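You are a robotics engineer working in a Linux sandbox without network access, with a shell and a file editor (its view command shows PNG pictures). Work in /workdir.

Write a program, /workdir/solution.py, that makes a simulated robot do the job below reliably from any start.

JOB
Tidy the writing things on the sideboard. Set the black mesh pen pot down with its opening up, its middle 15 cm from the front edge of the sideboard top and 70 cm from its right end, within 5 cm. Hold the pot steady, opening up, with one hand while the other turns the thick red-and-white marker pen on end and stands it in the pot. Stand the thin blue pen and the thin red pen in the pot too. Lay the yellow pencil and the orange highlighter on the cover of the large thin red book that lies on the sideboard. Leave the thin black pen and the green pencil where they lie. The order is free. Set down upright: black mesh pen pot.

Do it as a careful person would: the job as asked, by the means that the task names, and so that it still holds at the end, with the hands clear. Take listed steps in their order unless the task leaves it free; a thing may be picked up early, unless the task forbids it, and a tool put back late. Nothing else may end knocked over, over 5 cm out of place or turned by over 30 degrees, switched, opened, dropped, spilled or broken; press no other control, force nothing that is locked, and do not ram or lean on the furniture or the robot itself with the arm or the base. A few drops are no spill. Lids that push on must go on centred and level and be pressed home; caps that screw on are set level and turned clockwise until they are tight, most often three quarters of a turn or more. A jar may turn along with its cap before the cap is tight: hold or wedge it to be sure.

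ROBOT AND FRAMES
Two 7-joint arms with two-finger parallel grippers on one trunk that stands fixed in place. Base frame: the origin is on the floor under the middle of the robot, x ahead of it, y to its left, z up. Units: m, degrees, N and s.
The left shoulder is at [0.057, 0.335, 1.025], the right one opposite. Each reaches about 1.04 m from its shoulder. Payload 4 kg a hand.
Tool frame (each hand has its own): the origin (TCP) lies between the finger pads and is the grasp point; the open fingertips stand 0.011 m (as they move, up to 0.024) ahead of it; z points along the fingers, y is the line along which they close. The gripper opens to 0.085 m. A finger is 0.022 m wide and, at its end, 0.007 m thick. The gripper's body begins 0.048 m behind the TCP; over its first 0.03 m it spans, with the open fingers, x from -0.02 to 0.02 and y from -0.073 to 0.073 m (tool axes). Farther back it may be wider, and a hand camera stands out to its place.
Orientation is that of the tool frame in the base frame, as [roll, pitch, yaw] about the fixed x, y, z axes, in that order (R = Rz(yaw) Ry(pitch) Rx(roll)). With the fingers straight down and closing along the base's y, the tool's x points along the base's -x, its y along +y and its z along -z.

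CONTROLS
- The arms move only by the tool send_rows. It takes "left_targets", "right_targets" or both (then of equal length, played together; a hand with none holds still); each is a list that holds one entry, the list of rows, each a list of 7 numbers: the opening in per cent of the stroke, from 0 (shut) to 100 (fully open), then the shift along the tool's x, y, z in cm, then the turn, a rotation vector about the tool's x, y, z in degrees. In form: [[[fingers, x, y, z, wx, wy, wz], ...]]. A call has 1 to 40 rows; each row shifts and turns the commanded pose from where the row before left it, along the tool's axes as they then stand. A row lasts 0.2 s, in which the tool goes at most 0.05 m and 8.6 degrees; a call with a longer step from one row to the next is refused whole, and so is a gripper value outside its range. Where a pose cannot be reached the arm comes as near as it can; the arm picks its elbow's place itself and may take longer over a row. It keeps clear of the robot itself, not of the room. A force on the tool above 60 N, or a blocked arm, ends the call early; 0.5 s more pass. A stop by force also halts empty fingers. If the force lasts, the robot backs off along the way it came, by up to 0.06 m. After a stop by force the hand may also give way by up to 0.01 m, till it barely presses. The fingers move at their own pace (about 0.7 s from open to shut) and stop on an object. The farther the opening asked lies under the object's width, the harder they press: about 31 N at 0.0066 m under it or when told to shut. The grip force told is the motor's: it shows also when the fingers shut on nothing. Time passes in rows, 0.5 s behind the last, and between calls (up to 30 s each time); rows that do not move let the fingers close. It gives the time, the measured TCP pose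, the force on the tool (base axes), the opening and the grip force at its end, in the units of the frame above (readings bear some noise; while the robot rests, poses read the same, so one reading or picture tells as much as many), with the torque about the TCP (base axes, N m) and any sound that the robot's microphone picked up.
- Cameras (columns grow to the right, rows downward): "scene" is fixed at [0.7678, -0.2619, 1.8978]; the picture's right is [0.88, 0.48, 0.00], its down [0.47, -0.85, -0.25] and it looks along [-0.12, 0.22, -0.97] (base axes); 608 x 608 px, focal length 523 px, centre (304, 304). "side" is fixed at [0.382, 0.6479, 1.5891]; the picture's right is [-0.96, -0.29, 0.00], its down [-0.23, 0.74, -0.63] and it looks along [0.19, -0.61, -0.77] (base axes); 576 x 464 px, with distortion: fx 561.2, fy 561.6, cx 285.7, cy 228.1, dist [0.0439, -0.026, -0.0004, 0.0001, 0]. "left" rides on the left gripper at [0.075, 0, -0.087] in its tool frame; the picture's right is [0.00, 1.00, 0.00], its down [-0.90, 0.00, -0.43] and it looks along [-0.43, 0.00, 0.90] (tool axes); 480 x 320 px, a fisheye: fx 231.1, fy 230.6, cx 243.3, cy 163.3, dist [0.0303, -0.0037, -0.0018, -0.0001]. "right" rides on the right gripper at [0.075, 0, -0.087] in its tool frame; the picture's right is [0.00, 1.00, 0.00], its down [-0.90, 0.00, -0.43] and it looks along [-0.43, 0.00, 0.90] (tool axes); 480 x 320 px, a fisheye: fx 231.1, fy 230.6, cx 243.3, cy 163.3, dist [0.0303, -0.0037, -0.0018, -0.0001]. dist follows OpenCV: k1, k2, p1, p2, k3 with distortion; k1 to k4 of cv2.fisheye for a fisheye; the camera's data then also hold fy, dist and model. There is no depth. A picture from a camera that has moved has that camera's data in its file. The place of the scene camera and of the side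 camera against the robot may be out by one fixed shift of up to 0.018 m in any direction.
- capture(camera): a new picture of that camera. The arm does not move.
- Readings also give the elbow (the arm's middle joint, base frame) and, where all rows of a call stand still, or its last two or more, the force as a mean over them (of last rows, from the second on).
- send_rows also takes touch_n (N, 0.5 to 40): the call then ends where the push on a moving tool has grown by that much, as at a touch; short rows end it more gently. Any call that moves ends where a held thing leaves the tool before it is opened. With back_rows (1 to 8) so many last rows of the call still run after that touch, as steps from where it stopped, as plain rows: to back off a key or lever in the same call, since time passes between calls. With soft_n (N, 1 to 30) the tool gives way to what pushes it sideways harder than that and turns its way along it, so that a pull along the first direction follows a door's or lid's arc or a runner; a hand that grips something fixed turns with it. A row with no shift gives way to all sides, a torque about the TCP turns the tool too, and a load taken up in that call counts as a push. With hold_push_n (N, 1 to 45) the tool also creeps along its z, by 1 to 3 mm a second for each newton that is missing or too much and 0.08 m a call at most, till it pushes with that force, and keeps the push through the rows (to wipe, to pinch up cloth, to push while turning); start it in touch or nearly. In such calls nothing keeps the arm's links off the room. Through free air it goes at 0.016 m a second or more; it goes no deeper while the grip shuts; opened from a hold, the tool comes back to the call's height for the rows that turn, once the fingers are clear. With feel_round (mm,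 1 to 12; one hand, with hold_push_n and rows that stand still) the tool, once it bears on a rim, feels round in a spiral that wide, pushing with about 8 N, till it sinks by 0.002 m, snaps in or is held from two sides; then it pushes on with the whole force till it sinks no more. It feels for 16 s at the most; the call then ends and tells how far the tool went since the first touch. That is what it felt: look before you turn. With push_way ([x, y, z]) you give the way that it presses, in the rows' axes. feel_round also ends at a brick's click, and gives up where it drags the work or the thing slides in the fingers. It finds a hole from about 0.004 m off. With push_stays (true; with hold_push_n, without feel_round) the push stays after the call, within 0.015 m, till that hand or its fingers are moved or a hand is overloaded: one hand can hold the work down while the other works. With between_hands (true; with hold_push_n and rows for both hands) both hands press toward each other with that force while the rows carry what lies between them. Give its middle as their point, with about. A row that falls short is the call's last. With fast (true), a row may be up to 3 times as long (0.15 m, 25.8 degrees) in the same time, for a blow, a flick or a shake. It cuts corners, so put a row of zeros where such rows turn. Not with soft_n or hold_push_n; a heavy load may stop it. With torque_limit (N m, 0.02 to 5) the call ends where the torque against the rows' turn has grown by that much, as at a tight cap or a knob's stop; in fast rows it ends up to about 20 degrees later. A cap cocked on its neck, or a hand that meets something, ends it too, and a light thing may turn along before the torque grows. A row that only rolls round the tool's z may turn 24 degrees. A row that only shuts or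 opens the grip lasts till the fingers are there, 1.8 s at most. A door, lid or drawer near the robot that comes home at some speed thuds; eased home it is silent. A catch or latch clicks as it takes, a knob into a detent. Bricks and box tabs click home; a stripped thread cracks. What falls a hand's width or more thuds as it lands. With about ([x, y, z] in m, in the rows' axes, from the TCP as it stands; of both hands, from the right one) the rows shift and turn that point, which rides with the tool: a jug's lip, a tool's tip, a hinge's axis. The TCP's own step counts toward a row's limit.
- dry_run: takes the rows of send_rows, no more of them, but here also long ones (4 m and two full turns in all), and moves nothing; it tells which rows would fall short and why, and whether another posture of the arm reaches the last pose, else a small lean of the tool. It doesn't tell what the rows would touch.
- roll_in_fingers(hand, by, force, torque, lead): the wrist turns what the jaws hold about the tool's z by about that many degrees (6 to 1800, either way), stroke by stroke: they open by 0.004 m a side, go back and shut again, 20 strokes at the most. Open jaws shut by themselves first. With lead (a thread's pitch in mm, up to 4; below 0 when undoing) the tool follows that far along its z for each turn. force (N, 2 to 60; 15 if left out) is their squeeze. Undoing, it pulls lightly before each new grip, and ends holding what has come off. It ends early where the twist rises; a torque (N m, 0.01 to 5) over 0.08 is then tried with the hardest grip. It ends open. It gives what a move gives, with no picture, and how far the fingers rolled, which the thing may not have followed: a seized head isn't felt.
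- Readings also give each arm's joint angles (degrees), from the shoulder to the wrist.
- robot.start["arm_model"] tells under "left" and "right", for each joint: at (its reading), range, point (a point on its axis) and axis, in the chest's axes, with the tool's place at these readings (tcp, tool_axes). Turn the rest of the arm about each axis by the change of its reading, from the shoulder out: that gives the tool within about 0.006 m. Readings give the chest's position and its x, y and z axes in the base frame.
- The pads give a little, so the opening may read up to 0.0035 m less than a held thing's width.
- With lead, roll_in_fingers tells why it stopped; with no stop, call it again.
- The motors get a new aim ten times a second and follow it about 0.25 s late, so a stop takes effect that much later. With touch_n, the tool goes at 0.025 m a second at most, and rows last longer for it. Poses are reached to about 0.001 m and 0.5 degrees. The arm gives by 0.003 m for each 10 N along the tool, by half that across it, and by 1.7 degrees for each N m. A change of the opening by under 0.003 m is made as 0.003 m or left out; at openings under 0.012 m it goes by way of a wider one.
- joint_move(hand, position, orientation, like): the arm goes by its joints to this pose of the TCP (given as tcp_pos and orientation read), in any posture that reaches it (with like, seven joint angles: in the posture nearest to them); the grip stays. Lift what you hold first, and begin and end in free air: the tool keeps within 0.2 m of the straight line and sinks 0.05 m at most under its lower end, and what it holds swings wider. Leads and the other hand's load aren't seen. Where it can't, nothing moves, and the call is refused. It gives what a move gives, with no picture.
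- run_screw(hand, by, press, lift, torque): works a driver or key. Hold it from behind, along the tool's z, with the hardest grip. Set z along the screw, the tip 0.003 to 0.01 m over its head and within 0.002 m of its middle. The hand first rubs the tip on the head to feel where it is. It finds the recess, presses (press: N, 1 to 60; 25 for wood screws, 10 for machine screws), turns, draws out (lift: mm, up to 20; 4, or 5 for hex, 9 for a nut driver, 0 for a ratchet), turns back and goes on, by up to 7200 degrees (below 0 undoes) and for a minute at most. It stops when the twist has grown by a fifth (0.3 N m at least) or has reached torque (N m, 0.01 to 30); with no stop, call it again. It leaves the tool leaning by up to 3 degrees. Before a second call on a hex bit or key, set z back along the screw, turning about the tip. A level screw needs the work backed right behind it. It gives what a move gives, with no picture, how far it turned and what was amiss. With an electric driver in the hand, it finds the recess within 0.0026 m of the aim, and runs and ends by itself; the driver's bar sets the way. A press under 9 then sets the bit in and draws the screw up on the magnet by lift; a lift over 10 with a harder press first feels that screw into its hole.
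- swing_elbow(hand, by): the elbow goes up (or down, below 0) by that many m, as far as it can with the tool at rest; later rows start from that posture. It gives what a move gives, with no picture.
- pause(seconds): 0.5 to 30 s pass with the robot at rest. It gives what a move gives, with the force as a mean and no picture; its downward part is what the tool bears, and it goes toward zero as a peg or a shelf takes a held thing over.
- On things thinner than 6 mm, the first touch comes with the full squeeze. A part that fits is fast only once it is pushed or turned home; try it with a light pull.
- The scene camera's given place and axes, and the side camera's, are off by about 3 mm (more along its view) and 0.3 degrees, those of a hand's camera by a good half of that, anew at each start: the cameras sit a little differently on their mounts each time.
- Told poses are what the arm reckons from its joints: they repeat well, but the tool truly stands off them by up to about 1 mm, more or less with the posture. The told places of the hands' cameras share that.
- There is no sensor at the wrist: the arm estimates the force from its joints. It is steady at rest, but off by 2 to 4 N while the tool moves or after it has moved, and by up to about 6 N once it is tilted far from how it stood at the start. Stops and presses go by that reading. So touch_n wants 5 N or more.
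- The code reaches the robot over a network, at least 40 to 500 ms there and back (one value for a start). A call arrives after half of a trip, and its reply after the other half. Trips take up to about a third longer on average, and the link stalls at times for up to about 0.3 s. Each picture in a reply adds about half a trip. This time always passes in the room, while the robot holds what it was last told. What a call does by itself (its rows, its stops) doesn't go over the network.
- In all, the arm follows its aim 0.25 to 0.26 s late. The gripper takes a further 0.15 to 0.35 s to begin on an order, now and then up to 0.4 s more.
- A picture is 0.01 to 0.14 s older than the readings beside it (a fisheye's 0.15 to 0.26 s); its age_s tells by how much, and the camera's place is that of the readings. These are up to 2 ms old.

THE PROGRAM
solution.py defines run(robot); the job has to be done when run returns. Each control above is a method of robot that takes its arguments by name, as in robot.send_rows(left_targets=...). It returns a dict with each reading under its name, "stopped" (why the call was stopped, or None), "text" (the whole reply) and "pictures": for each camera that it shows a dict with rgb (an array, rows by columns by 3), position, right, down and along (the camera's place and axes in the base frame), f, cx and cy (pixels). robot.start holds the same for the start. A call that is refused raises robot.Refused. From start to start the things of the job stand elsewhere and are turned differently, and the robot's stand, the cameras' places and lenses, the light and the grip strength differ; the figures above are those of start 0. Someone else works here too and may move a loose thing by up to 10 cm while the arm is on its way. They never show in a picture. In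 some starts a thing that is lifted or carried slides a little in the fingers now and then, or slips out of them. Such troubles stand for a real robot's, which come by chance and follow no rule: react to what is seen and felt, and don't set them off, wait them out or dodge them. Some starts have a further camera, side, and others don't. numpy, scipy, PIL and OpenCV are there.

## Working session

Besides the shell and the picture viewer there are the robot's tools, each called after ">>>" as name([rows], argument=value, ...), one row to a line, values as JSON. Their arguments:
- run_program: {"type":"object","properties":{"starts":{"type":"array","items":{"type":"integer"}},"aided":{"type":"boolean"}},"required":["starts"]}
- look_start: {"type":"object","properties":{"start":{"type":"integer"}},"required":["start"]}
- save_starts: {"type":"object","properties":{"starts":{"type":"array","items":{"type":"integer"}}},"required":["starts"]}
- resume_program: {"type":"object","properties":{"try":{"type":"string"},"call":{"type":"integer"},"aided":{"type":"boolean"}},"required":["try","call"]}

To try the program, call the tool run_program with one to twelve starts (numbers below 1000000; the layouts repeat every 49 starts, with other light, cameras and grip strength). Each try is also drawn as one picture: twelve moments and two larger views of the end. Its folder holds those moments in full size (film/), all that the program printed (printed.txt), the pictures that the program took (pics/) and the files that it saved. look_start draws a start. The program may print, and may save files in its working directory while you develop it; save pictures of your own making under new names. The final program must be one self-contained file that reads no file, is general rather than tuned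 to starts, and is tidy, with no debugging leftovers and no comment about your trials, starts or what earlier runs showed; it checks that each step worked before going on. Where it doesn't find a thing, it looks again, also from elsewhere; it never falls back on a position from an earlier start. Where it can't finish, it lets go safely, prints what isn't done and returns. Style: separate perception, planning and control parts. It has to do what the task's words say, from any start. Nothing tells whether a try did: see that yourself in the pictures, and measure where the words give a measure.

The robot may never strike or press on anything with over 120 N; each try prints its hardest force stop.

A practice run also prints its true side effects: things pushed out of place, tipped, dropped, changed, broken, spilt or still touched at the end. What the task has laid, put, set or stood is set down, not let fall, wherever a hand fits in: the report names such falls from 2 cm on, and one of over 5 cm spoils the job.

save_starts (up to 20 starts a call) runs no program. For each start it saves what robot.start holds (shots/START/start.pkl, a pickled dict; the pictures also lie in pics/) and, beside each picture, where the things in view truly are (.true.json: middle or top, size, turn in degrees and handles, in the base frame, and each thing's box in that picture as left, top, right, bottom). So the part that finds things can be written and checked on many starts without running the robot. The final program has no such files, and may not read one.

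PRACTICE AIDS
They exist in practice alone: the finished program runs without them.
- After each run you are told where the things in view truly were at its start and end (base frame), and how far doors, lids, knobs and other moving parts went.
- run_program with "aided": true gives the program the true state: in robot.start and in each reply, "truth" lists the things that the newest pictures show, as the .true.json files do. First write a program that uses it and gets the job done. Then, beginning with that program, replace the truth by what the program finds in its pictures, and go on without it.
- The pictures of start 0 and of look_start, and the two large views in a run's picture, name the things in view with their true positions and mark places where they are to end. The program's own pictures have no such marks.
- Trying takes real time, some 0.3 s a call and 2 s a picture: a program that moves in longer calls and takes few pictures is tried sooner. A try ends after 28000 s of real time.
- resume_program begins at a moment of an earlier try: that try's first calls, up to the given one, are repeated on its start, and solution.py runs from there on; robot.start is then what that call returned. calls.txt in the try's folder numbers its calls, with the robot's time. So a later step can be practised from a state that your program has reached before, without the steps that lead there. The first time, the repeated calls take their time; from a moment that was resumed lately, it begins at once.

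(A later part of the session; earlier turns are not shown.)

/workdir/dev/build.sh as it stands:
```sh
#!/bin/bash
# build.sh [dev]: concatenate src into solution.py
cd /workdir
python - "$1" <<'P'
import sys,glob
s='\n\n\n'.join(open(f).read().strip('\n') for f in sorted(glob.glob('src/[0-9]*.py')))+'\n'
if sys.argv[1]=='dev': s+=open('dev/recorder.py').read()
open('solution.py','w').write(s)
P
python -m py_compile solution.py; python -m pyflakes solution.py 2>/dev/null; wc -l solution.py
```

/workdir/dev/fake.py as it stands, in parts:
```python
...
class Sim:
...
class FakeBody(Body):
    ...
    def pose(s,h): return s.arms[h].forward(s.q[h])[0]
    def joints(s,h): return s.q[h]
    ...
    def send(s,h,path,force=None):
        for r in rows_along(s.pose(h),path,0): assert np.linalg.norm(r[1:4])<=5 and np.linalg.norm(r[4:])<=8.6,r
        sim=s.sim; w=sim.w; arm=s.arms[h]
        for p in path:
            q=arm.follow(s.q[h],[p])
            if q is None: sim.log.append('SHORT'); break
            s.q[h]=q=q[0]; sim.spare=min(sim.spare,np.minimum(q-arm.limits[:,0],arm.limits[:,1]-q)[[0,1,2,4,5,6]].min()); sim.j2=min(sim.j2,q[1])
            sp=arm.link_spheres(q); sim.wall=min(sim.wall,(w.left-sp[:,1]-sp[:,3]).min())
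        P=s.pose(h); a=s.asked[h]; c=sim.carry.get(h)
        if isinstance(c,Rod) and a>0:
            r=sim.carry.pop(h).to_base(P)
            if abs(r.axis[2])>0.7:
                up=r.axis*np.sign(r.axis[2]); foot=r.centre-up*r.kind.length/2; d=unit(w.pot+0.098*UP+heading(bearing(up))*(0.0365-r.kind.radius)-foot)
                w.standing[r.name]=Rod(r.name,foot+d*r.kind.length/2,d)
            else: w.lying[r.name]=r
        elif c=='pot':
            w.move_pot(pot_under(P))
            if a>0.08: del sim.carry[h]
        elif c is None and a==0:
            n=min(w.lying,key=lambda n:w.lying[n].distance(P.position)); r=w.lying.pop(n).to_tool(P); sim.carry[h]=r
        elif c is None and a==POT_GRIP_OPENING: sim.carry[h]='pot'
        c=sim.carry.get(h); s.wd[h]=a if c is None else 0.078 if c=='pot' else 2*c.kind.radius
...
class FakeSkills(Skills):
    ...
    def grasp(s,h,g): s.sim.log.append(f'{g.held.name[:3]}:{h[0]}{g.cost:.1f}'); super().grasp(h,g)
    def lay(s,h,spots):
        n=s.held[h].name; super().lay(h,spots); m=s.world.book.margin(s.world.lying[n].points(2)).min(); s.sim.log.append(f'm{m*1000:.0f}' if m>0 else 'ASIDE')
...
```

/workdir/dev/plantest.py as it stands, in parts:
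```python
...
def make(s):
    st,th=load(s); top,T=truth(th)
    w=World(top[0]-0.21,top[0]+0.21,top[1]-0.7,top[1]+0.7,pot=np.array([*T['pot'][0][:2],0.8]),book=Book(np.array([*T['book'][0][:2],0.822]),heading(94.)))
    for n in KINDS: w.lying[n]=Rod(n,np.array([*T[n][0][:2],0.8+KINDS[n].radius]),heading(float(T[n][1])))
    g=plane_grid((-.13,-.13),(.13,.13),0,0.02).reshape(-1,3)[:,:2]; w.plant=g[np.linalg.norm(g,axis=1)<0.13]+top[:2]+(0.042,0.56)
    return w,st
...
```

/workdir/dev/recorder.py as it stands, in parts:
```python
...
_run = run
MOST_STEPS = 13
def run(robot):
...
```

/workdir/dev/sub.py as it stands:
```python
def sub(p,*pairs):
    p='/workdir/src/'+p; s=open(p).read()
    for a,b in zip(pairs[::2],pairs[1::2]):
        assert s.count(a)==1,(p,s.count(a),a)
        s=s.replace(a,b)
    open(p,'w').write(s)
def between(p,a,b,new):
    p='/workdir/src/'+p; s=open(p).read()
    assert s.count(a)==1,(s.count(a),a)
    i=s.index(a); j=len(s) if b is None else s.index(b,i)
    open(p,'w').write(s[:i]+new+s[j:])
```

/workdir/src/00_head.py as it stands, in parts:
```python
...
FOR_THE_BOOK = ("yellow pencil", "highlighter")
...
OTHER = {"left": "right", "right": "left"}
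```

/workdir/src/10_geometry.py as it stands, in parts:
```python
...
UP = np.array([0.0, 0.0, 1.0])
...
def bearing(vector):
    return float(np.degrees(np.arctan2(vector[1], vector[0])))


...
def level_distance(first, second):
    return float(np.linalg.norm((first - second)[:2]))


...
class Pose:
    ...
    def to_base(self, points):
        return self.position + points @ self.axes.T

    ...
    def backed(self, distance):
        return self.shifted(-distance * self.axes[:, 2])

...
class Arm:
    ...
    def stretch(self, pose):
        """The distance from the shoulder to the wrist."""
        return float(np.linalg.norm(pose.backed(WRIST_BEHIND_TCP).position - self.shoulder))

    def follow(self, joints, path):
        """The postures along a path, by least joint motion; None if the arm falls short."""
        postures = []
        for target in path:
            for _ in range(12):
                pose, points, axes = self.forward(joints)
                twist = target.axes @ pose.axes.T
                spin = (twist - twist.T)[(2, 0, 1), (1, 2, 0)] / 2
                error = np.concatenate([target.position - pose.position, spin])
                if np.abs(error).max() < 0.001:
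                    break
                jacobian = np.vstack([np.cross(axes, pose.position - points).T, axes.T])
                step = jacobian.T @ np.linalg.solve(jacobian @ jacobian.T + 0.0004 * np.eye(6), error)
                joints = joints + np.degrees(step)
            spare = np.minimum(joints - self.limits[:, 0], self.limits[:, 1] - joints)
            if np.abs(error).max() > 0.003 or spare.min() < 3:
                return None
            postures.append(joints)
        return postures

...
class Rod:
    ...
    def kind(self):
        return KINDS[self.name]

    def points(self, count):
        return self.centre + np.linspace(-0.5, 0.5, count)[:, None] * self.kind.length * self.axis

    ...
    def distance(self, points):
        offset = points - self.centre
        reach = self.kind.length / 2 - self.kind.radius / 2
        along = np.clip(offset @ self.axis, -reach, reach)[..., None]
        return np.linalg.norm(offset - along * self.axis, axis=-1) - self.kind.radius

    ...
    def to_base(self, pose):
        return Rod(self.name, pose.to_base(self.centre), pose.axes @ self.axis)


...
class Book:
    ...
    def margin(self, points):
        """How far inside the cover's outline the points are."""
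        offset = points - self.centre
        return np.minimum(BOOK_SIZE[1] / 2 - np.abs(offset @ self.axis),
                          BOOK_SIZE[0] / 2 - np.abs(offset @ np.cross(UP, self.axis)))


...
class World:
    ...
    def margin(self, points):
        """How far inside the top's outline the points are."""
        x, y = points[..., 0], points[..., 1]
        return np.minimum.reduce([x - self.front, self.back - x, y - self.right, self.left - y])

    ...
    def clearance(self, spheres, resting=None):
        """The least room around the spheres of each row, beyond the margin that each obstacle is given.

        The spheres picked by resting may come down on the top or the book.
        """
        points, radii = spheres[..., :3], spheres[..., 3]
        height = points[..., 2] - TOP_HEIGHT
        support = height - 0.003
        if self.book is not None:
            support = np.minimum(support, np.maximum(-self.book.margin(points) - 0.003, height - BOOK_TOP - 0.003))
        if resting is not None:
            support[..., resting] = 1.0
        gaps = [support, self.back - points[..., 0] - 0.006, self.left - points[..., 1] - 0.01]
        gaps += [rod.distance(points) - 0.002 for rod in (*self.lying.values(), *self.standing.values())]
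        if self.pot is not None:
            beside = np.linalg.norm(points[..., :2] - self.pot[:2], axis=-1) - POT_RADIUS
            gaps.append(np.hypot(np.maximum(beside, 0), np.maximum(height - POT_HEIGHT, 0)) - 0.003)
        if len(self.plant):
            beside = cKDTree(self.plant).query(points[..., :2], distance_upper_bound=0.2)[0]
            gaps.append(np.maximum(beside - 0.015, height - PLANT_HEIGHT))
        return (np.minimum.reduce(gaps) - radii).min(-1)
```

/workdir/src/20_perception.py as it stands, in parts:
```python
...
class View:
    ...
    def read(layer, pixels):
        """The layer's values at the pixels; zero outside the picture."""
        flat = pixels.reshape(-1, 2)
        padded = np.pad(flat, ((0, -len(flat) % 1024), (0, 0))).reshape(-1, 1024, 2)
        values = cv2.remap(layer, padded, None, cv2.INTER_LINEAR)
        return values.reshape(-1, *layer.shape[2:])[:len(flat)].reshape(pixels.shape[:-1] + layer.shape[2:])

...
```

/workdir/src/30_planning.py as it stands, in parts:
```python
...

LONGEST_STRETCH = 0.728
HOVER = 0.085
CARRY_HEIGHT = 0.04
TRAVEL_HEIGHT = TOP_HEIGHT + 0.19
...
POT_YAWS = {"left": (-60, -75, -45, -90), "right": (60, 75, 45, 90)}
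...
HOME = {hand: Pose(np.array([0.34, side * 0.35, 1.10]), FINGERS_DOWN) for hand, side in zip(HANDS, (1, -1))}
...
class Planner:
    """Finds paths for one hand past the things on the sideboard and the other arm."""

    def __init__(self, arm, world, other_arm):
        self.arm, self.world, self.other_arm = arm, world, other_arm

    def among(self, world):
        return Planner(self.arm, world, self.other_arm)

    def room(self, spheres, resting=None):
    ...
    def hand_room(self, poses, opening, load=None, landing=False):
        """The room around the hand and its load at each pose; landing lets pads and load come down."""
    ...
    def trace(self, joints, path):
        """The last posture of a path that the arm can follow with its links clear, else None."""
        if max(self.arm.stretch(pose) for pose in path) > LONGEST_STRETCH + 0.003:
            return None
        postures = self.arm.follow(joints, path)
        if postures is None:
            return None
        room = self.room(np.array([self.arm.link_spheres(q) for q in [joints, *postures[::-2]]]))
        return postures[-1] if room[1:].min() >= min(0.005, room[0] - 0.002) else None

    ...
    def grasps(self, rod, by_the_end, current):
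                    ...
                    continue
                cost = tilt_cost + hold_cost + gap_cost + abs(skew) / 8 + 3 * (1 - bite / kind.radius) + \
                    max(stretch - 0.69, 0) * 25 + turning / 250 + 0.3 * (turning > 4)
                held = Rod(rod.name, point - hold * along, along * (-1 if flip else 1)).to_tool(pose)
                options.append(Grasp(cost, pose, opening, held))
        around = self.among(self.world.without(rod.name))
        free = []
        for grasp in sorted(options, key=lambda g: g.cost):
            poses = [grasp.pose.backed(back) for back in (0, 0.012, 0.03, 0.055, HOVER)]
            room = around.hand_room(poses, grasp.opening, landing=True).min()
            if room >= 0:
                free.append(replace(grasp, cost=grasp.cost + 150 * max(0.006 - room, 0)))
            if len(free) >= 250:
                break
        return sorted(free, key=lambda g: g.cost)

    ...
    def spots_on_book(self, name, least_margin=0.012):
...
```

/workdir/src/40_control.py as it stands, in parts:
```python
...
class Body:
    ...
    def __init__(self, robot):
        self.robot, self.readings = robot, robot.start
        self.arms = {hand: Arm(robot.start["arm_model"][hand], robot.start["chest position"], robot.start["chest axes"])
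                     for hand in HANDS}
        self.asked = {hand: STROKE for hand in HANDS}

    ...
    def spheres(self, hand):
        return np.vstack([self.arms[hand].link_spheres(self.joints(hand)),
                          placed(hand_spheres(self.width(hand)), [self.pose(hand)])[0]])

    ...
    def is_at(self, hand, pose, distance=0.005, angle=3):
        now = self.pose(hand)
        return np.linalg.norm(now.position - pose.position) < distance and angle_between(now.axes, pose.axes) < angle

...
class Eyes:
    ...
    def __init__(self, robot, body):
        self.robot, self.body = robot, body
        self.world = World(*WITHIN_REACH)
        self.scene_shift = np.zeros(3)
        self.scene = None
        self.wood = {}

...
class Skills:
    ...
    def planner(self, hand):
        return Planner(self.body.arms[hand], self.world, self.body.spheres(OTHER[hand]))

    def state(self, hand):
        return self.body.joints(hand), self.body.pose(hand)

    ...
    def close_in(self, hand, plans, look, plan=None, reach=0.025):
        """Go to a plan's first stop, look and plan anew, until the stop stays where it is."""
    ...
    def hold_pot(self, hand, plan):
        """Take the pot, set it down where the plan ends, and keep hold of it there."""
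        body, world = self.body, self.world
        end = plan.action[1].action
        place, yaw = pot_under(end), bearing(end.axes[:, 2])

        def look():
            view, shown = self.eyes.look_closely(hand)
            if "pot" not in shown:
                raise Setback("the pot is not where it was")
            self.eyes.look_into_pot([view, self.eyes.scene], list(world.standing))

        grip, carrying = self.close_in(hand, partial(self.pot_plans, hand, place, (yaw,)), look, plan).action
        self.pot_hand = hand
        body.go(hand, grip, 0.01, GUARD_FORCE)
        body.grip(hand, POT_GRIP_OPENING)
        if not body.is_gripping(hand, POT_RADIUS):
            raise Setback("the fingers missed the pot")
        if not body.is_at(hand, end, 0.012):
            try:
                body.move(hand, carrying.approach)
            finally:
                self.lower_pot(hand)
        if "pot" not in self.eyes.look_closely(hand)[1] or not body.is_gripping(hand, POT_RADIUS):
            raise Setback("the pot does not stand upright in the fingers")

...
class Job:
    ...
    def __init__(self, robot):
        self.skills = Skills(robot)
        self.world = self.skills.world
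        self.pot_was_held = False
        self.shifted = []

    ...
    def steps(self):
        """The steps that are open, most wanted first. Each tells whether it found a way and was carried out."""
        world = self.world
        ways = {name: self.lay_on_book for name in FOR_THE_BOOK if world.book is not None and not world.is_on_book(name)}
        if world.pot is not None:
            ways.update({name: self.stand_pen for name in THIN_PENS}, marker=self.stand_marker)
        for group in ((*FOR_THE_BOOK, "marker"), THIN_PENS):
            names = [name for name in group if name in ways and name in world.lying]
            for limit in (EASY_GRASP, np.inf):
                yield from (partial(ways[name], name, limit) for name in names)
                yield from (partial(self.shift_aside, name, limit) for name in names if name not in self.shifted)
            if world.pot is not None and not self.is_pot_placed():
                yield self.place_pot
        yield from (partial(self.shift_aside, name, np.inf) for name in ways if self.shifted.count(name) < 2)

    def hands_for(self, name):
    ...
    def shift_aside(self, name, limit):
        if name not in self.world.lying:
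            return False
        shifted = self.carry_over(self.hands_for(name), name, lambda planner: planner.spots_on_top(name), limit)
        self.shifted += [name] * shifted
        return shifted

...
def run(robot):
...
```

```bash
cd /workdir && export OMP_NUM_THREADS=1 && python - <<'P'
exec(open('dev/sub.py').read())
sub('10_geometry.py','''    def follow(self, joints, path):
        """The postures along a path, by least joint motion; None if the arm falls short."""''','''    def follow(self, joints, path, reserve):
        """The postures along a path, by least joint motion; None if a joint comes within reserve of its limit."""''',
'spare.min() < 3:','spare.min() < reserve:')
sub('30_planning.py','''    def __init__(self, arm, world, other_arm):
        self.arm, self.world, self.other_arm = arm, world, other_arm

    def among(self, world):
        return Planner(self.arm, world, self.other_arm)
''','''    def __init__(self, arm, world, other_arm, reserve=FAR_RESERVE):
        self.arm, self.world, self.other_arm, self.reserve = arm, world, other_arm, reserve

    def among(self, world):
        return Planner(self.arm, world, self.other_arm, self.reserve)
''','self.arm.follow(joints, path)','self.arm.follow(joints, path, self.reserve)',
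'LONGEST_STRETCH = 0.728\n','LONGEST_STRETCH = 0.728\nFAR_RESERVE, NEAR_RESERVE = 7, 2\n')
sub('40_control.py','''        return Planner(self.body.arms[hand], self.world, self.body.spheres(OTHER[hand]))
''','''        """Plans made at home keep farther off the joints' limits, which leaves room to amend them on the way."""
        reserve = FAR_RESERVE if self.body.is_at(hand, HOME[hand]) else NEAR_RESERVE
        return Planner(self.body.arms[hand], self.world, self.body.spheres(OTHER[hand]), reserve)
''','''        grip, carrying = self.close_in(hand, partial(self.pot_plans, hand, place, (yaw,)), look, plan).action
''','''        grip, carrying = self.close_in(hand, partial(self.pot_plans, hand, place, (yaw, *POT_YAWS[hand])), look, plan).action
''','''        if not body.is_at(hand, end, 0.012):
''','''        if not body.is_at(hand, carrying.action, 0.012):
''','''        self.pot_was_held = False
''','','''        yield from (partial(self.shift_aside, name, np.inf) for name in ways if self.shifted.count(name) < 2)
''','''        stuck = [name for name in ways if name in world.lying and self.shifted.count(name) < 2]
        yield from (partial(self.shift_aside, name, np.inf) for name in stuck)
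''','''        if name not in self.world.lying:
            return False
        shifted =''','''        shifted =''')
P
sed -i 's/arm.follow(s.q\[h\],\[p\])/arm.follow(s.q[h],[p],1)/' dev/fake.py; grep -n "follow(" dev/*.py | grep -v can_follow; dev/build.sh dev; (timeout 560 python dev/fake.py 10 11 12 13 14 15 16 17 18 19 20 21 22 23 24 25 26 27 28 29 > dev/f1.txt 2>&1 &  timeout 560 python dev/fake.py 30 31 32 33 34 35 36 37 38 39 40 41 42 43 44 45 46 47 48 > dev/f2.txt 2>&1; wait); cut -c1-230 dev/f1.txt dev/f2.txt
```

```text
dev/fake.py:31:            q=arm.follow(s.q[h],[p],1)
dev/fake.py:53:        s.q[h]=arm.follow(q0,leg(arm.forward(q0)[0],pose))[-1]; return True
dev/iktest.py:13:def follow(m,q,P,Q,lam=0.01,W=np.ones(7),wr=1.0):
dev/iktest.py:26:m=st['arm_model']['left']; seq['left'][0]=follow(m,[2.0,25.3,-2.4,60.3,1.1,94.7,-4.1],np.array([0.55,0.3,1.05]),frame(DOWN,hd(0)))
dev/iktest.py:32:        print(h,np.array(b),follow(m,a,P,Q))
1907 solution.py
Traceback (most recent call last):
  File "/workdir/dev/fake.py", line 93, in <module>
    run(sim); sim.log=[x for x in sim.log if 'are tidied' not in x]
    ~~~^^^^^
  File "/workdir/src/40_control.py", line 622, in run
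    job.work()
    ~~~~~~~~^^
  File "/workdir/src/40_control.py", line 609, in work
    self.skills.survey()
    ~~~~~~~~~~~~~~~~~~^^
  File "/workdir/dev/fake.py", line 73, in survey
    for h in HANDS: s.settle(h)
                    ~~~~~~~~^^^
  File "/workdir/src/40_control.py", line 250, in settle
    if not body.swing(hand, HOME[hand], HOME_POSTURE):
           ~~~~~~~~~~^^^^^^^^^^^^^^^^^^^^^^^^^^^^^^^^
  File "/workdir/dev/fake.py", line 53, in swing
    s.q[h]=arm.follow(q0,leg(arm.forward(q0)[0],pose))[-1]; return True
           ~~~~~~~~~~^^^^^^^^^^^^^^^^^^^^^^^^^^^^^^^^^
TypeError: Arm.follow() missing 1 required positional argument: 'reserve'
Traceback (most recent call last):
  File "/workdir/dev/fake.py", line 93, in <module>
    run(sim); sim.log=[x for x in sim.log if 'are tidied' not in x]
    ~~~^^^^^
  File "/workdir/src/40_control.py", line 622, in run
    job.work()
    ~~~~~~~~^^
  File "/workdir/src/40_control.py", line 609, in work
    self.skills.survey()
    ~~~~~~~~~~~~~~~~~~^^
  File "/workdir/dev/fake.py", line 73, in survey
    for h in HANDS: s.settle(h)
                    ~~~~~~~~^^^
  File "/workdir/src/40_control.py", line 250, in settle
    if not body.swing(hand, HOME[hand], HOME_POSTURE):
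           ~~~~~~~~~~^^^^^^^^^^^^^^^^^^^^^^^^^^^^^^^^
  File "/workdir/dev/fake.py", line 53, in swing
    s.q[h]=arm.follow(q0,leg(arm.forward(q0)[0],pose))[-1]; return True
           ~~~~~~~~~~^^^^^^^^^^^^^^^^^^^^^^^^^^^^^^^^^
TypeError: Arm.follow() missing 1 required positional argument: 'reserve'
```

```bash
cd /workdir && export OMP_NUM_THREADS=1 && sed -i 's/leg(arm.forward(q0)\[0\],pose))/leg(arm.forward(q0)[0],pose),1)/' dev/fake.py;  (timeout 570 python dev/fake.py 10 11 12 13 14 15 16 17 18 19 20 21 22 23 24 25 26 27 28 29 > dev/f1.txt 2>&1 &  timeout 570 python dev/fake.py 30 31 32 33 34 35 36 37 38 39 40 41 42 43 44 45 46 47 48 > dev/f2.txt 2>&1; wait); cut -c1-230 dev/f1.txt dev/f2.txt; sed -n 54,100p dev/fake.py
```

```text
10  30s sp14 j2 -8 wall16 rs2 yel:r0.2 m35 pot:l-60 mar:r0.0 hig:l2.5 ASIDE hig:r0.2 m51 blu:l0.0 red:l0.7
11 105s sp8 j2 -13 wall5 rs1 yel:r0.2 m37 pot:l-60 mar:r0.0 blu:l0.0 red:l0.0 [Not done: lay the highlighter on the book]
12  25s sp15 j2 -8 wall16 rs1 yel:r0.2 m40 hig:r0.2 m33 pot:l-75 mar:r0.3 blu:l0.0 red:l0.0
13  93s sp8 j2 -7 wall15 rs1 yel:r0.2 m47 hig:r1.4 [Setback: the right hand has no way to go on] pot:l-60 mar:r0.0 blu:l0.0 red:l0.0 [Not done: lay the highlighter on the book]
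14  27s sp2 j2 -11 wall29 rs3 yel:r0.2 m34 hig:r1.3 m34 pot:l-60 mar:r0.0 blu:l0.3 red:l0.0
15  23s sp8 j2 -7 wall15 rs0 yel:r0.2 m39 hig:r1.1 m48 pot:l-60 mar:r0.0 blu:l0.0 red:l0.3
16  47s sp7 j2 -7 wall16 rs1 yel:r3.3 [Setback: the right hand has no way to go on] hig:r0.2 m42 pot:l-60 mar:r0.0 blu:l0.0 red:l0.0 [Not done: lay the yellow pencil on the book]
17  22s sp6 j2 -8 wall19 rs2 yel:r0.2 m44 hig:r0.4 m35 pot:l-60 mar:r0.0 blu:l0.0 red:l0.3
18  22s sp8 j2 -7 wall15 rs1 yel:r0.2 m38 hig:r0.2 m51 pot:l-60 mar:r0.0 blu:l0.0 red:l0.3
19  26s sp3 j2 -10 wall23 rs2 yel:r0.2 m43 hig:r0.2 m52 pot:l-60 mar:r0.0 blu:l0.3 red:l0.0
20  24s sp10 j2 -6 wall13 rs4 yel:r0.2 m42 hig:r0.4 m36 pot:l-60 mar:r0.0 blu:l0.3 red:l0.4
21  24s sp10 j2 -15 wall4 rs3 yel:r0.2 m34 hig:r1.7 m49 pot:l-60 mar:r0.5 blu:l0.3 red:l0.3
22  25s sp12 j2 -6 wall17 rs1 yel:r0.2 m43 hig:r0.2 m42 pot:l-60 mar:r0.0 blu:l0.3 red:l0.7
23  22s sp9 j2 -7 wall6 rs0 yel:r0.2 m39 hig:r0.8 m49 pot:l-60 mar:r0.0 blu:l0.0 red:l0.0
30  99s sp13 j2 -6 wall17 rs3 yel:r0.2 m38 hig:r1.6 [Setback: the right hand has no way to go on] pot:l-60 mar:r0.0 blu:l0.3 red:l0.7 [Not done: lay the highlighter on the book]
31  24s sp9 j2 -8 wall16 rs2 yel:r0.2 m37 hig:r2.5 m49 pot:l-75 mar:r0.2 blu:l0.0 red:l0.0
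32  25s sp9 j2 -8 wall16 rs0 yel:r0.2 m44 hig:r0.2 m44 pot:l-75 mar:r0.2 blu:l0.0 red:l0.0
33  25s sp8 j2 -10 wall19 rs1 yel:r0.2 m38 hig:r0.2 m34 pot:l-60 mar:r0.0 blu:l0.0 red:l0.0
34  25s sp14 j2 -8 wall15 rs2 yel:r0.2 m42 hig:r0.2 m41 pot:l-75 mar:r0.0 blu:l0.0 red:l0.0
35  24s sp8 j2 -7 wall16 rs1 yel:r0.2 m33 hig:r0.2 m40 pot:l-60 mar:r0.0 blu:l0.3 red:l0.0
36  58s sp14 j2 -6 wall16 rs2 yel:r0.2 m43 pot:l-60 mar:r0.0 hig:l1.3 [Setback: the left hand has no way to go on] blu:l0.3 red:l0.0 [Not done: lay the highlighter on the book]
37  23s sp8 j2 -7 wall6 rs1 yel:r0.2 m36 hig:r0.4 m46 pot:l-60 mar:r0.3 blu:l0.0 red:l0.3
38  25s sp8 j2 -7 wall10 rs1 yel:r0.2 m44 hig:r0.2 m51 pot:l-60 mar:r0.0 blu:l0.0 red:l0.0
39  24s sp9 j2 -7 wall6 rs1 yel:r0.2 m45 hig:r0.2 m33 pot:l-60 mar:r0.3 blu:l0.0 red:l0.3
40  26s sp4 j2 -11 wall21 rs3 yel:r0.2 m43 hig:r0.2 m43 pot:l-60 mar:r0.0 blu:l0.0 red:l0.0
41  25s sp10 j2 -7 wall11 rs2 yel:r0.2 m37 hig:r2.3 m36 pot:l-60 mar:r0.0 blu:l0.0 red:l0.0
42  44s sp8 j2 -6 wall17 rs2 yel:r0.2 m33 pot:l-60 mar:r0.0 hig:r4.4 m29 blu:l0.3 red:l0.0
43  26s sp12 j2 -8 wall15 rs2 yel:r0.2 m38 hig:r0.2 m34 pot:l-75 mar:r0.0 blu:l0.0 red:l0.0
44  26s sp11 j2 -8 wall16 rs2 yel:r0.7 m44 hig:r0.2 m37 pot:l-75 mar:r0.0 blu:l0.0 red:l0.0
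45  22s sp8 j2 -9 wall11 rs1 yel:r0.2 m45 hig:r0.3 m37 pot:l-60 mar:r0.0 blu:l0.0 red:l0.0
class FakeEyes(Eyes):
    def __init__(s,sim,body): s.sim=sim; s.body=body; s.world=World(0,0,0,0); s.scene=None; s.sync()
    def sync(s):
        for k,v in vars(s.sim.w).items(): setattr(s.world,k,dict(v) if isinstance(v,dict) else v)
        return {'pot',*s.world.lying}
    def look_over(s): s.sync()
    def look_closely(s,h,held=None):
        P=s.body.pose(h).position
        if held is None and h not in s.sim.carry:
            for n,r in list(s.sim.w.lying.items()):
                if n in FOR_THE_BOOK+FOR_THE_POT and r.distance(P)<0.06 and s.sim.w.book.margin(r.centre)<0 and n==s.sim.target: s.sim.disturb(n)
            if s.sim.target=='pot': s.sim.disturb('pot')
        return None,s.sync()
    def look_into_pot(s,*a,**k): s.sync()
def find_held(view,tool,held): return held,1.0
class FakeSkills(Skills):
    def __init__(s,sim):
        s.sim=sim; s.body=FakeBody(sim); s.eyes=FakeEyes(sim,s.body); s.world=s.eyes.world; s.held={}; s.pot_hand=None; s.resting={}; sim.target=None
    def survey(s):
        for h in HANDS: s.settle(h)
        s.sim.log=[]; s.sim.resets=0; s.sim.spare=s.sim.j2=99
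    def inspect(s,*a): pass
    def pick(s,h,name,*a): s.sim.target=name; super().pick(h,name,*a); s.sim.target=None
    def grasp(s,h,g): s.sim.log.append(f'{g.held.name[:3]}:{h[0]}{g.cost:.1f}'); super().grasp(h,g)
    def lay(s,h,spots):
        n=s.held[h].name; super().lay(h,spots); m=s.world.book.margin(s.world.lying[n].points(2)).min(); s.sim.log.append(f'm{m*1000:.0f}' if m>0 else 'ASIDE')
    def hold_pot(s,h,plan): s.sim.target='pot'; super().hold_pot(h,plan); s.sim.target=None; s.sim.log.append(f'pot:{h[0]}{bearing(s.body.pose(h).axes[:,2]):.0f}')
    def travel(s,h,goal):
        ok=super().travel(h,goal)
        if not ok: s.sim.log.append('noroute')
        return ok
Skills=FakeSkills
if __name__=='__main__':
    args=sys.argv[1:]; seed=None
    if args[:1]==['-m']: seed=int(args[1]); args=args[2:]
    _p=print
    for L in [int(a) for a in args] or range(49):
        sim=Sim(L,None if seed is None else np.random.default_rng(seed*100+L)); t=time.process_time()
        print=lambda *a: sim.log.append('['+str(a[0])[:60]+']')
        run(sim); sim.log=[x for x in sim.log if 'are tidied' not in x]
        _p(f'{L:2d} {time.process_time()-t:3.0f}s sp{sim.spare:.0f} j2 {sim.j2:.0f} wall{sim.wall*100:.0f} rs{sim.resets}',' '.join(sim.log),flush=True)
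```

```bash
cd /workdir && export OMP_NUM_THREADS=1 && (timeout 500 python dev/fake.py 24 25 26 27 > dev/f1.txt 2>&1 &  timeout 500 python dev/fake.py 28 29 46 47 48 > dev/f2.txt 2>&1; wait); cut -c1-230 dev/f1.txt dev/f2.txt; sed -n 1,30p dev/plantest.py; cat > dev/tmp.py <<'P'
__name__='x'; exec(open('/workdir/dev/plantest.py').read())
ims=[]
for L in (11,13,16,30,36,42,4,7,10,24,27,29,48):
    w,st=make(L)
    for n in FOR_THE_BOOK:
        r=w.lying[n]
        if r.centre[0]>w.back-0.13: print(L,n,r.centre,round(bearing(r.axis)),'to wall %.3f'%(w.back-r.centre[0]),'pot %.3f'%(r.distance(w.pot+0.008*UP)-0.04),'book %.3f'%-w.book.margin(r.points(15)).max(),{k[:3]:round(o.distance(r.points(15)).min()-r.kind.radius,3) for k,o in w.lying.items() if k!=n and o.distance(r.points(15)).min()<0.05})
P
python dev/tmp.py
```

```text
24  84s sp8 j2 -7 wall16 rs1 yel:r0.2 m44 pot:l-60 mar:r0.0 hig:l0.7 [Setback: the left hand has no way to go on] blu:l0.0 red:l0.0 [Not done: lay the highlighter on the book]
25  26s sp12 j2 -8 wall10 rs1 yel:r0.2 m39 hig:r0.2 m40 pot:l-75 mar:r0.0 blu:l0.0 red:l0.0
26  23s sp9 j2 -11 wall10 rs2 yel:r0.2 m38 hig:r2.1 m45 pot:l-60 mar:r0.0 blu:l0.0 red:l0.0
27  27s sp9 j2 -6 wall14 rs1 yel:r0.2 m44 pot:l-60 mar:r0.0 hig:l0.5 ASIDE hig:r0.2 m36 blu:l0.3 red:l0.0
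28  24s sp15 j2 -6 wall19 rs1 yel:r0.2 m43 hig:r2.0 m36 pot:l-60 mar:r2.2 blu:l0.0 red:l0.3
29  35s sp13 j2 -6 wall15 rs3 yel:r0.2 m35 pot:l-60 mar:r0.0 hig:l3.0 ASIDE hig:r0.2 m41 blu:l0.3 red:l0.7
46  91s sp9 j2 -7 wall10 rs1 yel:r0.2 m40 hig:r1.9 [Setback: the right hand has no way to go on] pot:l-60 mar:r0.0 blu:l0.0 red:l0.0 [Not done: lay the highlighter on the book]
47  22s sp11 j2 -6 wall19 rs1 yel:r0.5 m45 hig:r0.2 m40 pot:l-60 mar:r0.0 blu:l0.3 red:l0.0
48  23s sp8 j2 -7 wall20 rs1 yel:r0.2 m44 pot:l-60 mar:r0.0 hig:l1.8 m32 blu:l0.0 noroute noroute flip red:l0.3
exec(open('/workdir/dev/lib.py').read())
def truth(th):
    top=np.array([t for t in th if t['name']=='sideboard top'][0]['top'])
    T={}
    for t in th:
        n={'marker pen':'marker','highlighter':'highlighter','pen pot':'pot'}.get(t['name'])
        if t['name']=='pen' and t['centre'][0]<top[0]+0.1: n='red pen' if 'blue pen' in T else 'blue pen'
        if t['name']=='pencil' and t['centre'][1]<top[1]+0.25: n='yellow pencil'
        if t['name']=='paperback' and t['size'][0]<0.011: n='book'
        if n: T[n]=(np.array(t['centre']),t['yaw'])
    T['black pen']=(top+[0.159,-0.088,0.005],-90);T['green pencil']=(top+[0.142,0.3,0.004],-90)
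    return top,T
def make(s):
    st,th=load(s); top,T=truth(th)
    w=World(top[0]-0.21,top[0]+0.21,top[1]-0.7,top[1]+0.7,pot=np.array([*T['pot'][0][:2],0.8]),book=Book(np.array([*T['book'][0][:2],0.822]),heading(94.)))
    for n in KINDS: w.lying[n]=Rod(n,np.array([*T[n][0][:2],0.8+KINDS[n].radius]),heading(float(T[n][1])))
    g=plane_grid((-.13,-.13),(.13,.13),0,0.02).reshape(-1,3)[:,:2]; w.plant=g[np.linalg.norm(g,axis=1)<0.13]+top[:2]+(0.042,0.56)
    return w,st
if __name__=='__main__':
    for post in [(0,0,0,90,0,90,0),(-45,20,-45,90,15,85,0),(-60,25,-60,90,20,85,0),(-30,18,-30,88,10,80,0),(-75,25,-75,95,25,85,0)]:
        for h in HANDS:
            P,pts,_=ARMS[h].forward(np.array(post,float)); print(post,h,P.position,'elbow',pts[3],'z',P.axes[:,2],'x',P.axes[:,0])
11 highlighter [ 0.853 -0.247  0.808] 88 to wall 0.045 pot 0.332 book 0.077 {'bla': np.float64(0.037)}
13 highlighter [0.802 0.135 0.808] 61 to wall 0.096 pot 0.060 book 0.294 {}
16 yellow pencil [ 0.807 -0.09   0.804] -84 to wall 0.091 pot 0.158 book 0.047 {'bla': np.float64(0.031)}
30 highlighter [0.834 0.089 0.808] 177 to wall 0.114 pot 0.075 book 0.293 {'bla': np.float64(0.022)}
36 highlighter [0.886 0.132 0.808] -52 to wall 0.062 pot 0.051 book 0.289 {'bla': np.float64(0.029)}
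42 highlighter [ 0.847 -0.096  0.808] 90 to wall 0.101 pot 0.163 book 0.104 {'bla': np.float64(0.037)}
4 highlighter [0.883 0.091 0.808] -38 to wall 0.065 pot 0.033 book 0.308 {}
7 highlighter [0.858 0.079 0.808] 95 to wall 0.090 pot 0.032 book 0.278 {'bla': np.float64(0.025)}
24 highlighter [0.841 0.123 0.808] -26 to wall 0.057 pot 0.058 book 0.300 {}
29 highlighter [ 0.856 -0.013  0.808] 110 to wall 0.092 pot 0.101 book 0.139 {'bla': np.float64(0.007)}
48 highlighter [0.8   0.067 0.808] -84 to wall 0.098 pot 0.035 book 0.217 {'bla': np.float64(0.027)}
```

```bash
cd /workdir && export OMP_NUM_THREADS=1 && cat > dev/tmp.py <<'P'
import sys
L=[int(a) for a in sys.argv[1:]]
__name__='x'; exec(open('/workdir/dev/fake.py').read())
class Stop(Exception): pass
_ci=FakeSkills.close_in
def ci(s,hand,plans,*a,**k):
    try: return _ci(s,hand,plans,*a,**k)
    except Setback:
        held=s.held[hand]; P=s.planner(hand); pose=s.body.pose(hand)
        print('stuck',pose.position,'z',pose.axes[:,2],'y',pose.axes[:,1],'stretch %.3f'%P.arm.stretch(pose),s.body.joints(hand),'room',P.hand_room([pose],2*held.kind.radius,held.spheres()), 'traced', P.trace(s.body.joints(hand),[pose,pose]))
        _r=P.route; _t=P.trace
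        def route(*a): o=_r(*a); print('  route',o is not None,a[2].position,'%.3f'%P.arm.stretch(a[2])); return o
        P.route=route
        next(P.lay(*s.state(hand),held,2*held.kind.radius+.014,P.spots_on_book(held.name,0.026)),None)
        raise Stop
FakeSkills.close_in=ci
for l in L:
    try: run(Sim(l))
    except Stop: pass
P
python dev/tmp.py 13 16 24 2>&1 | awk '/route/{n++; if(n>3)next} /stuck/{n=0} {print}'
```

```text
stuck [0.782 0.099 0.865] z [ 0.285  0.514 -0.809] y [ 0.875 -0.485  0.   ] stretch 0.696 [ 15.448  68.778 -28.541  37.744   4.921  47.139  38.917] room [0.032] traced [ 15.448  68.778 -28.541  37.744   4.921  47.139  38.917]
stuck [ 0.8   -0.134  0.865] z [ 0.092  0.581 -0.809] y [ 0.988 -0.156  0.   ] stretch 0.717 [ -1.731  72.803 -16.3    24.889 -20.276  76.276  82.529] room [0.015] traced [ -1.731  72.803 -16.3    24.889 -20.276  76.276  82.529]
stuck [0.804 0.141 0.865] z [ 0.528 -0.258 -0.809] y [-0.438 -0.899 -0.   ] stretch 0.601 [  2.712  52.541 -15.668  71.751   5.907  21.994  12.696] room [0.014] traced [  2.712  52.541 -15.668  71.751   5.907  21.994  12.696]
```

```bash
cd /workdir && export OMP_NUM_THREADS=1 && python - <<'P'
exec(open('dev/sub.py').read())
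sub('10_geometry.py','''        The spheres picked by resting may come down on the top or the book.
''','''        The spheres picked by resting may come down on the top or the book, and the others close over it.
''','''            support[..., resting] = 1.0
''','''            support[support >= radii] = 1.0
            support[..., resting] = 1.0
''')
P
(timeout 560 python dev/fake.py 11 13 16 24 > dev/f1.txt 2>&1 &  timeout 560 python dev/fake.py 30 36 46 42 48 > dev/f2.txt 2>&1; wait); cut -c1-230 dev/f1.txt dev/f2.txt
```

```text
11  22s sp9 j2 -13 wall5 rs2 yel:r0.0 m43 hig:r3.1 m45 pot:l-60 mar:r0.0 blu:l0.0 red:l0.0
13  20s sp8 j2 -8 wall15 rs2 yel:r0.0 m47 hig:r1.1 m37 pot:l-60 mar:r0.0 blu:l0.0 red:l0.0
16  23s sp7 j2 -7 wall16 rs1 yel:r3.3 m44 hig:r0.0 m37 pot:l-60 mar:r0.0 blu:l0.0 red:l0.0
24  24s sp10 j2 -8 wall13 rs0 yel:r0.0 m44 hig:l3.4 m29 pot:l-60 mar:r0.0 blu:l0.0 red:l0.0
30  22s sp10 j2 -6 wall17 rs3 yel:r0.0 m38 hig:r1.2 m40 flip pot:l-60 mar:r0.0 blu:l0.3 red:l0.7
36  23s sp14 j2 -6 wall12 rs1 yel:r0.0 m37 pot:l-60 mar:r0.0 hig:l2.6 m28 blu:l0.3 red:l0.0
46  22s sp9 j2 -7 wall10 rs1 yel:r0.0 m40 hig:r1.3 m47 pot:l-60 mar:r0.0 blu:l0.0 red:l0.0
42  21s sp8 j2 -6 wall17 rs2 yel:r0.0 m44 hig:r3.2 m49 pot:l-60 mar:r0.0 blu:l0.3 red:l0.0
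48  21s sp8 j2 -7 wall15 rs1 yel:r0.0 m44 hig:r3.4 m49 pot:l-60 mar:r0.0 blu:l0.0 red:l0.3
```

```bash
cd /workdir && export OMP_NUM_THREADS=1 && python - <<'P'
exec(open('dev/sub.py').read())
sub('30_planning.py','''            poses = [grasp.pose.backed(back) for back in (0, 0.012, 0.03, 0.055, HOVER)]
''','''            swung = grasp.held.to_base(grasp.pose)
            if level_distance(swung.axis, rod.axis) > 0.1 and around.world.clearance(swung.spheres(), slice(None)) < 0:
                continue
            poses = [grasp.pose.backed(back) for back in (0, 0.012, 0.03, 0.055, HOVER)]
''')
P
sed -i 's/^MOST_STEPS = 13/MOST_STEPS = 18/' dev/recorder.py; dev/build.sh dev; cat > dev/brief.sh <<'P'
#!/bin/bash
# brief.sh run_start : the steps, setbacks, stops and sounds of a run
f=$(ls -d /workdir/runs/$(printf %03d ${1%%_*})_start${1#*_})/log.txt
grep "> \(grasp\|insert\|hold_pot\|lay \|put_down\|inspect\)\|SETBACK\|REFUSED\|DRY\|feel short\|stopped\|ound\|Traceback\|Error" $f | sed -e 's/^\[ *\([0-9]*\) *[0-9.]*\]/\1/' -e 's/  */ /g' | grep -v "the force on the tool changed" | sed -e 's/> grasp \([lr]\)[a-z]* cost \([0-9.]*\) open \([0-9.]*\) held.*roll \(.*\)/GRASP \1 c\2 o\3 r\4/' -e 's/^[0-9]* feel short /f/' | cut -c1-200 | tr '\n' '|' | sed 's/|f/ f/g'; echo
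P
chmod +x dev/brief.sh; dev/brief.sh 8_0; nohup sh -c "python dev/fake.py -m 1 > dev/f3.txt 2>&1" >/dev/null 2>&1 &
```

```text
1911 solution.py
17 GRASP r c0.0 o0.024 r0 f0.2|22 > lay right  f0.4|41 GRASP r c2.8 o0.033 r-15 f-1.6|46 > lay right |48 r 15 [ 0.767 -0.118 0.87 ] w 0.0 F [-0.6, -0.6, -2.7] q [ 2 58 -11 55 -20 53 -81] stopped in row 5 (right hand): the held thing left the tool; the commanded pose is now the measured one|48 < SETBACK lay stopped in row 5 (right hand): the held thing left the tool; the commanded pose is now the measured one|48 < SETBACK lay_on_book stopped in row 5 (right hand): the held thing left the tool; the commanded pose is now the measured one|48 > put_down right |58 GRASP r c2.1 o0.033 r-5 f0.0|63 > lay right  f0.5|76 > hold_pot left |78 < SETBACK hold_pot the left hand has no way to go on|78 < SETBACK stand_marker the left hand has no way to go on|82 > hold_pot left  f0.5|98 GRASP r c0.0 o0.033 r0 f-0.1|114 > insert right  f1.5|136 GRASP l c0.0 o0.026 r0 f-0.1|141 l 5 [0.637 0.364 0.865] w 0.0 F [-0.2, 3.3, 1.3] q [ -9 62 -19 41 16 96 -4] stopped in row 5 (left hand): the held thing left the tool; the commanded pose is now the measured one|141 < SETBACK grasp stopped in row 5 (left hand): the held thing left the tool; the commanded pose is now the measured one|141 < SETBACK pick stopped in row 5 (left hand): the held thing left the tool; the commanded pose is now the measured one|141 < SETBACK stand_pen stopped in row 5 (left hand): the held thing left the tool; the commanded pose is now the measured one|141 > put_down left |151 GRASP l c0.0 o0.026 r0 f0.2|166 > insert left  f3.3|183 GRASP l c0.0 o0.026 r0 f-0.3|198 > insert left  f3.3|207 > inspect |214 > inspect |
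```

>>> run_program(starts=[1,4,11,24], aided=true)

```text
start 1: the program ran to its end; ended at 476 s after 269 calls; force stops 0; side effects: none; picture: runs/010_start1/film.png
truly, at the start (base frame, m): pen pot middle [0.684, 0.19, 0.849], turned 152.0 degrees; sideboard top top [0.638, 0.07, 0.8], turned -90.0 degrees; marker pen middle [0.53, -0.04, 0.809], turned 0.0 degrees; pen middle [0.511, 0.313, 0.805], turned -178.0 degrees; pen middle [0.55, 0.28, 0.805], turned 0.0 degrees; pencil middle [0.65, -0.092, 0.804], turned 92.0 degrees; paperback middle [0.63, -0.35, 0.817], turned -63.0 degrees; highlighter middle [0.741, -0.099, 0.808], turned 66.0 degrees
truly, at the end (base frame, m): pen pot middle [0.579, 0.067, 0.849], turned 135.0 degrees; sideboard top top [0.638, 0.07, 0.8], turned -90.0 degrees; marker pen middle [0.566, 0.06, 0.872], turned 16.0 degrees; pen middle [0.582, 0.059, 0.863], turned -110.0 degrees; pen middle [0.593, 0.074, 0.865], turned -43.0 degrees; pencil middle [0.664, -0.355, 0.826], turned 93.0 degrees; paperback middle [0.63, -0.35, 0.817], turned -63.0 degrees; highlighter middle [0.609, -0.313, 0.83], turned 66.0 degrees; paperback middle [0.63, -0.35, 0.806], turned -69.0 degrees
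truly, parts that move: top sideboard drawer slides from 0 (shut) to 308 (open) mm: 0 at the start, 0 to 0 on the way, 0 at the end
Setback: the pot is not where it was
Setback: the pot is not where it was
The writing things are tidied.
cpu 54 calls 269 goal [0.58  0.071] depth 0.419 len 1.399

start 4: the program ran to its end; ended at 433 s after 208 calls; force stops 0; side effects: none; picture: runs/010_start4/film.png
truly, at the start (base frame, m): pen pot middle [0.766, 0.164, 0.849], turned 21.0 degrees; sideboard top top [0.738, 0.02, 0.8], turned -90.0 degrees; marker pen middle [0.672, -0.103, 0.809], turned 10.0 degrees; pen middle [0.62, 0.288, 0.805], turned 0.0 degrees; pen middle [0.643, 0.194, 0.805], turned -138.0 degrees; pencil middle [0.601, -0.212, 0.804], turned -6.0 degrees; paperback middle [0.73, -0.4, 0.817], turned -63.0 degrees; highlighter middle [0.883, 0.091, 0.808], turned -38.0 degrees
truly, at the end (base frame, m): pen pot middle [0.677, 0.016, 0.849], turned 21.0 degrees; sideboard top top [0.738, 0.02, 0.8], turned -90.0 degrees; marker pen middle [0.685, 0.031, 0.869], turned -135.0 degrees; pen middle [0.67, 0.017, 0.864], turned 123.0 degrees; pen middle [0.659, 0.014, 0.866], turned -68.0 degrees; pencil middle [0.722, -0.358, 0.826], turned -36.0 degrees; paperback middle [0.73, -0.4, 0.817], turned -61.0 degrees; highlighter middle [0.714, -0.421, 0.83], turned -38.0 degrees
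truly, parts that move: top sideboard drawer slides from 0 (shut) to 308 (open) mm: 0 at the start, 0 to 0 on the way, 0 at the end
The writing things are tidied.
cpu 41 calls 208 goal [0.678 0.016] depth 0.419 len 1.404

start 11: the program ran to its end; ended at 371 s after 200 calls; force stops 0; side effects: none; picture: runs/010_start11/film.png
truly, at the start (base frame, m): pen pot middle [0.73, 0.169, 0.849], turned -176.0 degrees; sideboard top top [0.688, 0.02, 0.8], turned -90.0 degrees; marker pen middle [0.58, -0.09, 0.809], turned 0.0 degrees; pen middle [0.57, 0.3, 0.805], turned 0.0 degrees; pen middle [0.59, 0.232, 0.805], turned -140.0 degrees; pencil middle [0.6, -0.17, 0.804], turned 0.0 degrees; paperback middle [0.68, -0.4, 0.817], turned -63.0 degrees; highlighter middle [0.853, -0.247, 0.808], turned 88.0 degrees; paperback middle [0.68, -0.4, 0.806], turned 76.0 degrees
truly, at the end (base frame, m): pen pot middle [0.628, 0.027, 0.849], turned 162.0 degrees; sideboard top top [0.688, 0.02, 0.8], turned -90.0 degrees; marker pen middle [0.637, 0.041, 0.869], turned 21.0 degrees; pen middle [0.623, 0.026, 0.863], turned 167.0 degrees; pen middle [0.631, 0.015, 0.863], turned 165.0 degrees; pencil middle [0.676, -0.373, 0.826], turned -45.0 degrees; paperback middle [0.68, -0.4, 0.817], turned -61.0 degrees; highlighter middle [0.668, -0.418, 0.83], turned 122.0 degrees
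Setback: stopped in row 4 (right hand): the held thing left the tool; the commanded pose is now the measured one
The writing things are tidied.
cpu 40 calls 200 goal [0.63  0.021] depth 0.420 len 1.397

start 24: the program ran to its end; ended at 323 s after 174 calls; force stops 0; side effects: none; picture: runs/010_start24/film.png
truly, at the start (base frame, m): pen pot middle [0.702, 0.208, 0.849], turned -149.0 degrees; sideboard top top [0.688, 0.07, 0.8], turned -90.0 degrees; marker pen middle [0.61, -0.055, 0.809], turned 23.0 degrees; pen middle [0.558, 0.35, 0.805], turned 0.0 degrees; pen middle [0.583, 0.251, 0.805], turned -105.0 degrees; pencil middle [0.485, 0.039, 0.804], turned -90.0 degrees; paperback middle [0.68, -0.35, 0.817], turned -63.0 degrees; highlighter middle [0.841, 0.123, 0.808], turned -26.0 degrees; paperback middle [0.68, -0.35, 0.806], turned 76.0 degrees
truly, at the end (base frame, m): pen pot middle [0.631, 0.072, 0.849], turned -147.0 degrees; sideboard top top [0.688, 0.07, 0.8], turned -90.0 degrees; marker pen middle [0.618, 0.056, 0.871], turned 45.0 degrees; pen middle [0.637, 0.064, 0.863], turned -96.0 degrees; pen middle [0.637, 0.082, 0.863], turned 171.0 degrees; pencil middle [0.649, -0.348, 0.826], turned -89.0 degrees; paperback middle [0.68, -0.35, 0.817], turned -57.0 degrees; highlighter middle [0.617, -0.338, 0.83], turned -87.0 degrees; paperback middle [0.68, -0.35, 0.806], turned -1.0 degrees
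truly, parts that move: top sideboard drawer slides from 0 (shut) to 308 (open) mm: 0 at the start, 0 to 0 on the way, 0 at the end; right sideboard door turns from 0 (shut) to 108 (open) degrees: 0 at the start, 0 to 0 on the way, 0 at the end
The writing things are tidied.
cpu 37 calls 174 goal [0.629 0.074] depth 0.415 len 1.399
```

```bash
cd /workdir; for r in 10_1 10_4 10_11 10_24; do echo "== $r"; dev/brief.sh $r; done; cut -c1-200 dev/f3.txt | grep "Setback\|Not done\|SHORT\|Trace\|Giving"; wc -l dev/f3.txt
```

```text
== 10_1
17 GRASP r c0.0 o0.024 r0 f0.3|22 > lay right  f0.8|41 GRASP r c0.1 o0.033 r0 f0.6|46 > lay right  f8.0|59 > hold_pot left  f0.2|79 GRASP r c0.0 o0.033 r0 f0.3|88 < SETBACK stand the pot is not where it was|88 < SETBACK stand_marker the pot is not where it was|88 > put_down right |88 > lay right  f1.3|106 > hold_pot left |120 GRASP r c0.0 o0.033 r0 f0.4|129 < SETBACK stand the pot is not where it was|129 < SETBACK stand_marker the pot is not where it was|129 > put_down right |129 > lay right  f1.2|148 > hold_pot left |162 GRASP r c0.0 o0.033 r0 f0.5|177 > insert right  f8.8|198 GRASP l c0.1 o0.026 r0 f-0.3|213 > insert left  f0.6|230 GRASP l c0.0 o0.026 r0 f-0.1|254 > insert left  f0.8|263 > inspect |
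== 10_4
23 GRASP r c0.0 o0.024 r0 f-0.3|28 > lay right  f-0.1|41 > hold_pot left  f0.5|57 GRASP r c0.0 o0.033 r0 f-0.2|72 > insert right  f3.2|94 GRASP l c0.7 o0.033 r0 f-0.4|99 > lay left  f1.1|119 GRASP r c0.0 o0.033 r0 f-0.4|124 > lay right  f0.6|143 GRASP l c0.3 o0.026 r0 f0.3|158 > insert left  f0.9|174 GRASP l c0.3 o0.026 r0 f0.3|192 > insert left  f1.9|202 > inspect |
== 10_11
17 GRASP r c0.0 o0.024 r0 f0.8|22 > lay right  f1.0|41 GRASP r c3.0 o0.027 r20 f0.4|46 > lay right |48 r 21 [ 0.789 -0.274 0.891] w 0.0 F [-1.4, 1.2, -1.7] q [ -9 54 -24 57 14 51 84] stopped in row 4 (right hand): the held thing left the tool; the commanded pose is now the measured one|48 < SETBACK lay stopped in row 4 (right hand): the held thing left the tool; the commanded pose is now the measured one|48 < SETBACK lay_on_book stopped in row 4 (right hand): the held thing left the tool; the commanded pose is now the measured one|48 > put_down right |58 GRASP r c3.2 o0.027 r-20 f-0.1|63 > lay right  f0.0|76 > hold_pot left  f13.6|92 GRASP r c0.4 o0.033 r0 f1.1|108 > insert right  f9.9|131 GRASP l c0.0 o0.026 r0 f0.2|149 > insert left  f11.3|166 GRASP l c0.0 o0.026 r0 f0.3|184 > insert left  f5.7|194 > inspect |
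== 10_24
17 GRASP r c0.0 o0.024 r0 f-0.3|22 > lay right  f0.1|42 GRASP l c3.2 o0.027 r-20 f-2.2|47 > lay left  f-2.7|60 > hold_pot left  f0.9|76 GRASP r c0.0 o0.033 r0 f-0.2|91 > insert right  f7.0|112 GRASP l c0.0 o0.026 r0 f-0.7|127 > insert left  f-1.9|143 GRASP l c0.0 o0.026 r0 f-0.6|158 > insert left  f2.6|168 > inspect |
26  35s sp9 j2 -11 wall10 rs1 *yel yel:r0.0 m37 *hig [Setback: the right hand has no way to go on] *pot pot:l-60 mar:r0.0 blu:l0.0 red:l0.0 [Not done: lay the highlighter on the book]
29  27s sp9 j2 -6 wall20 rs2 *yel [Setback: the right hand has no way to go on] hig:l2.4 m38 pot:l-60 mar:r2.6 yel:r0.0 m26 blu:l0.3 *red red:l0.7
46 dev/f3.txt
```

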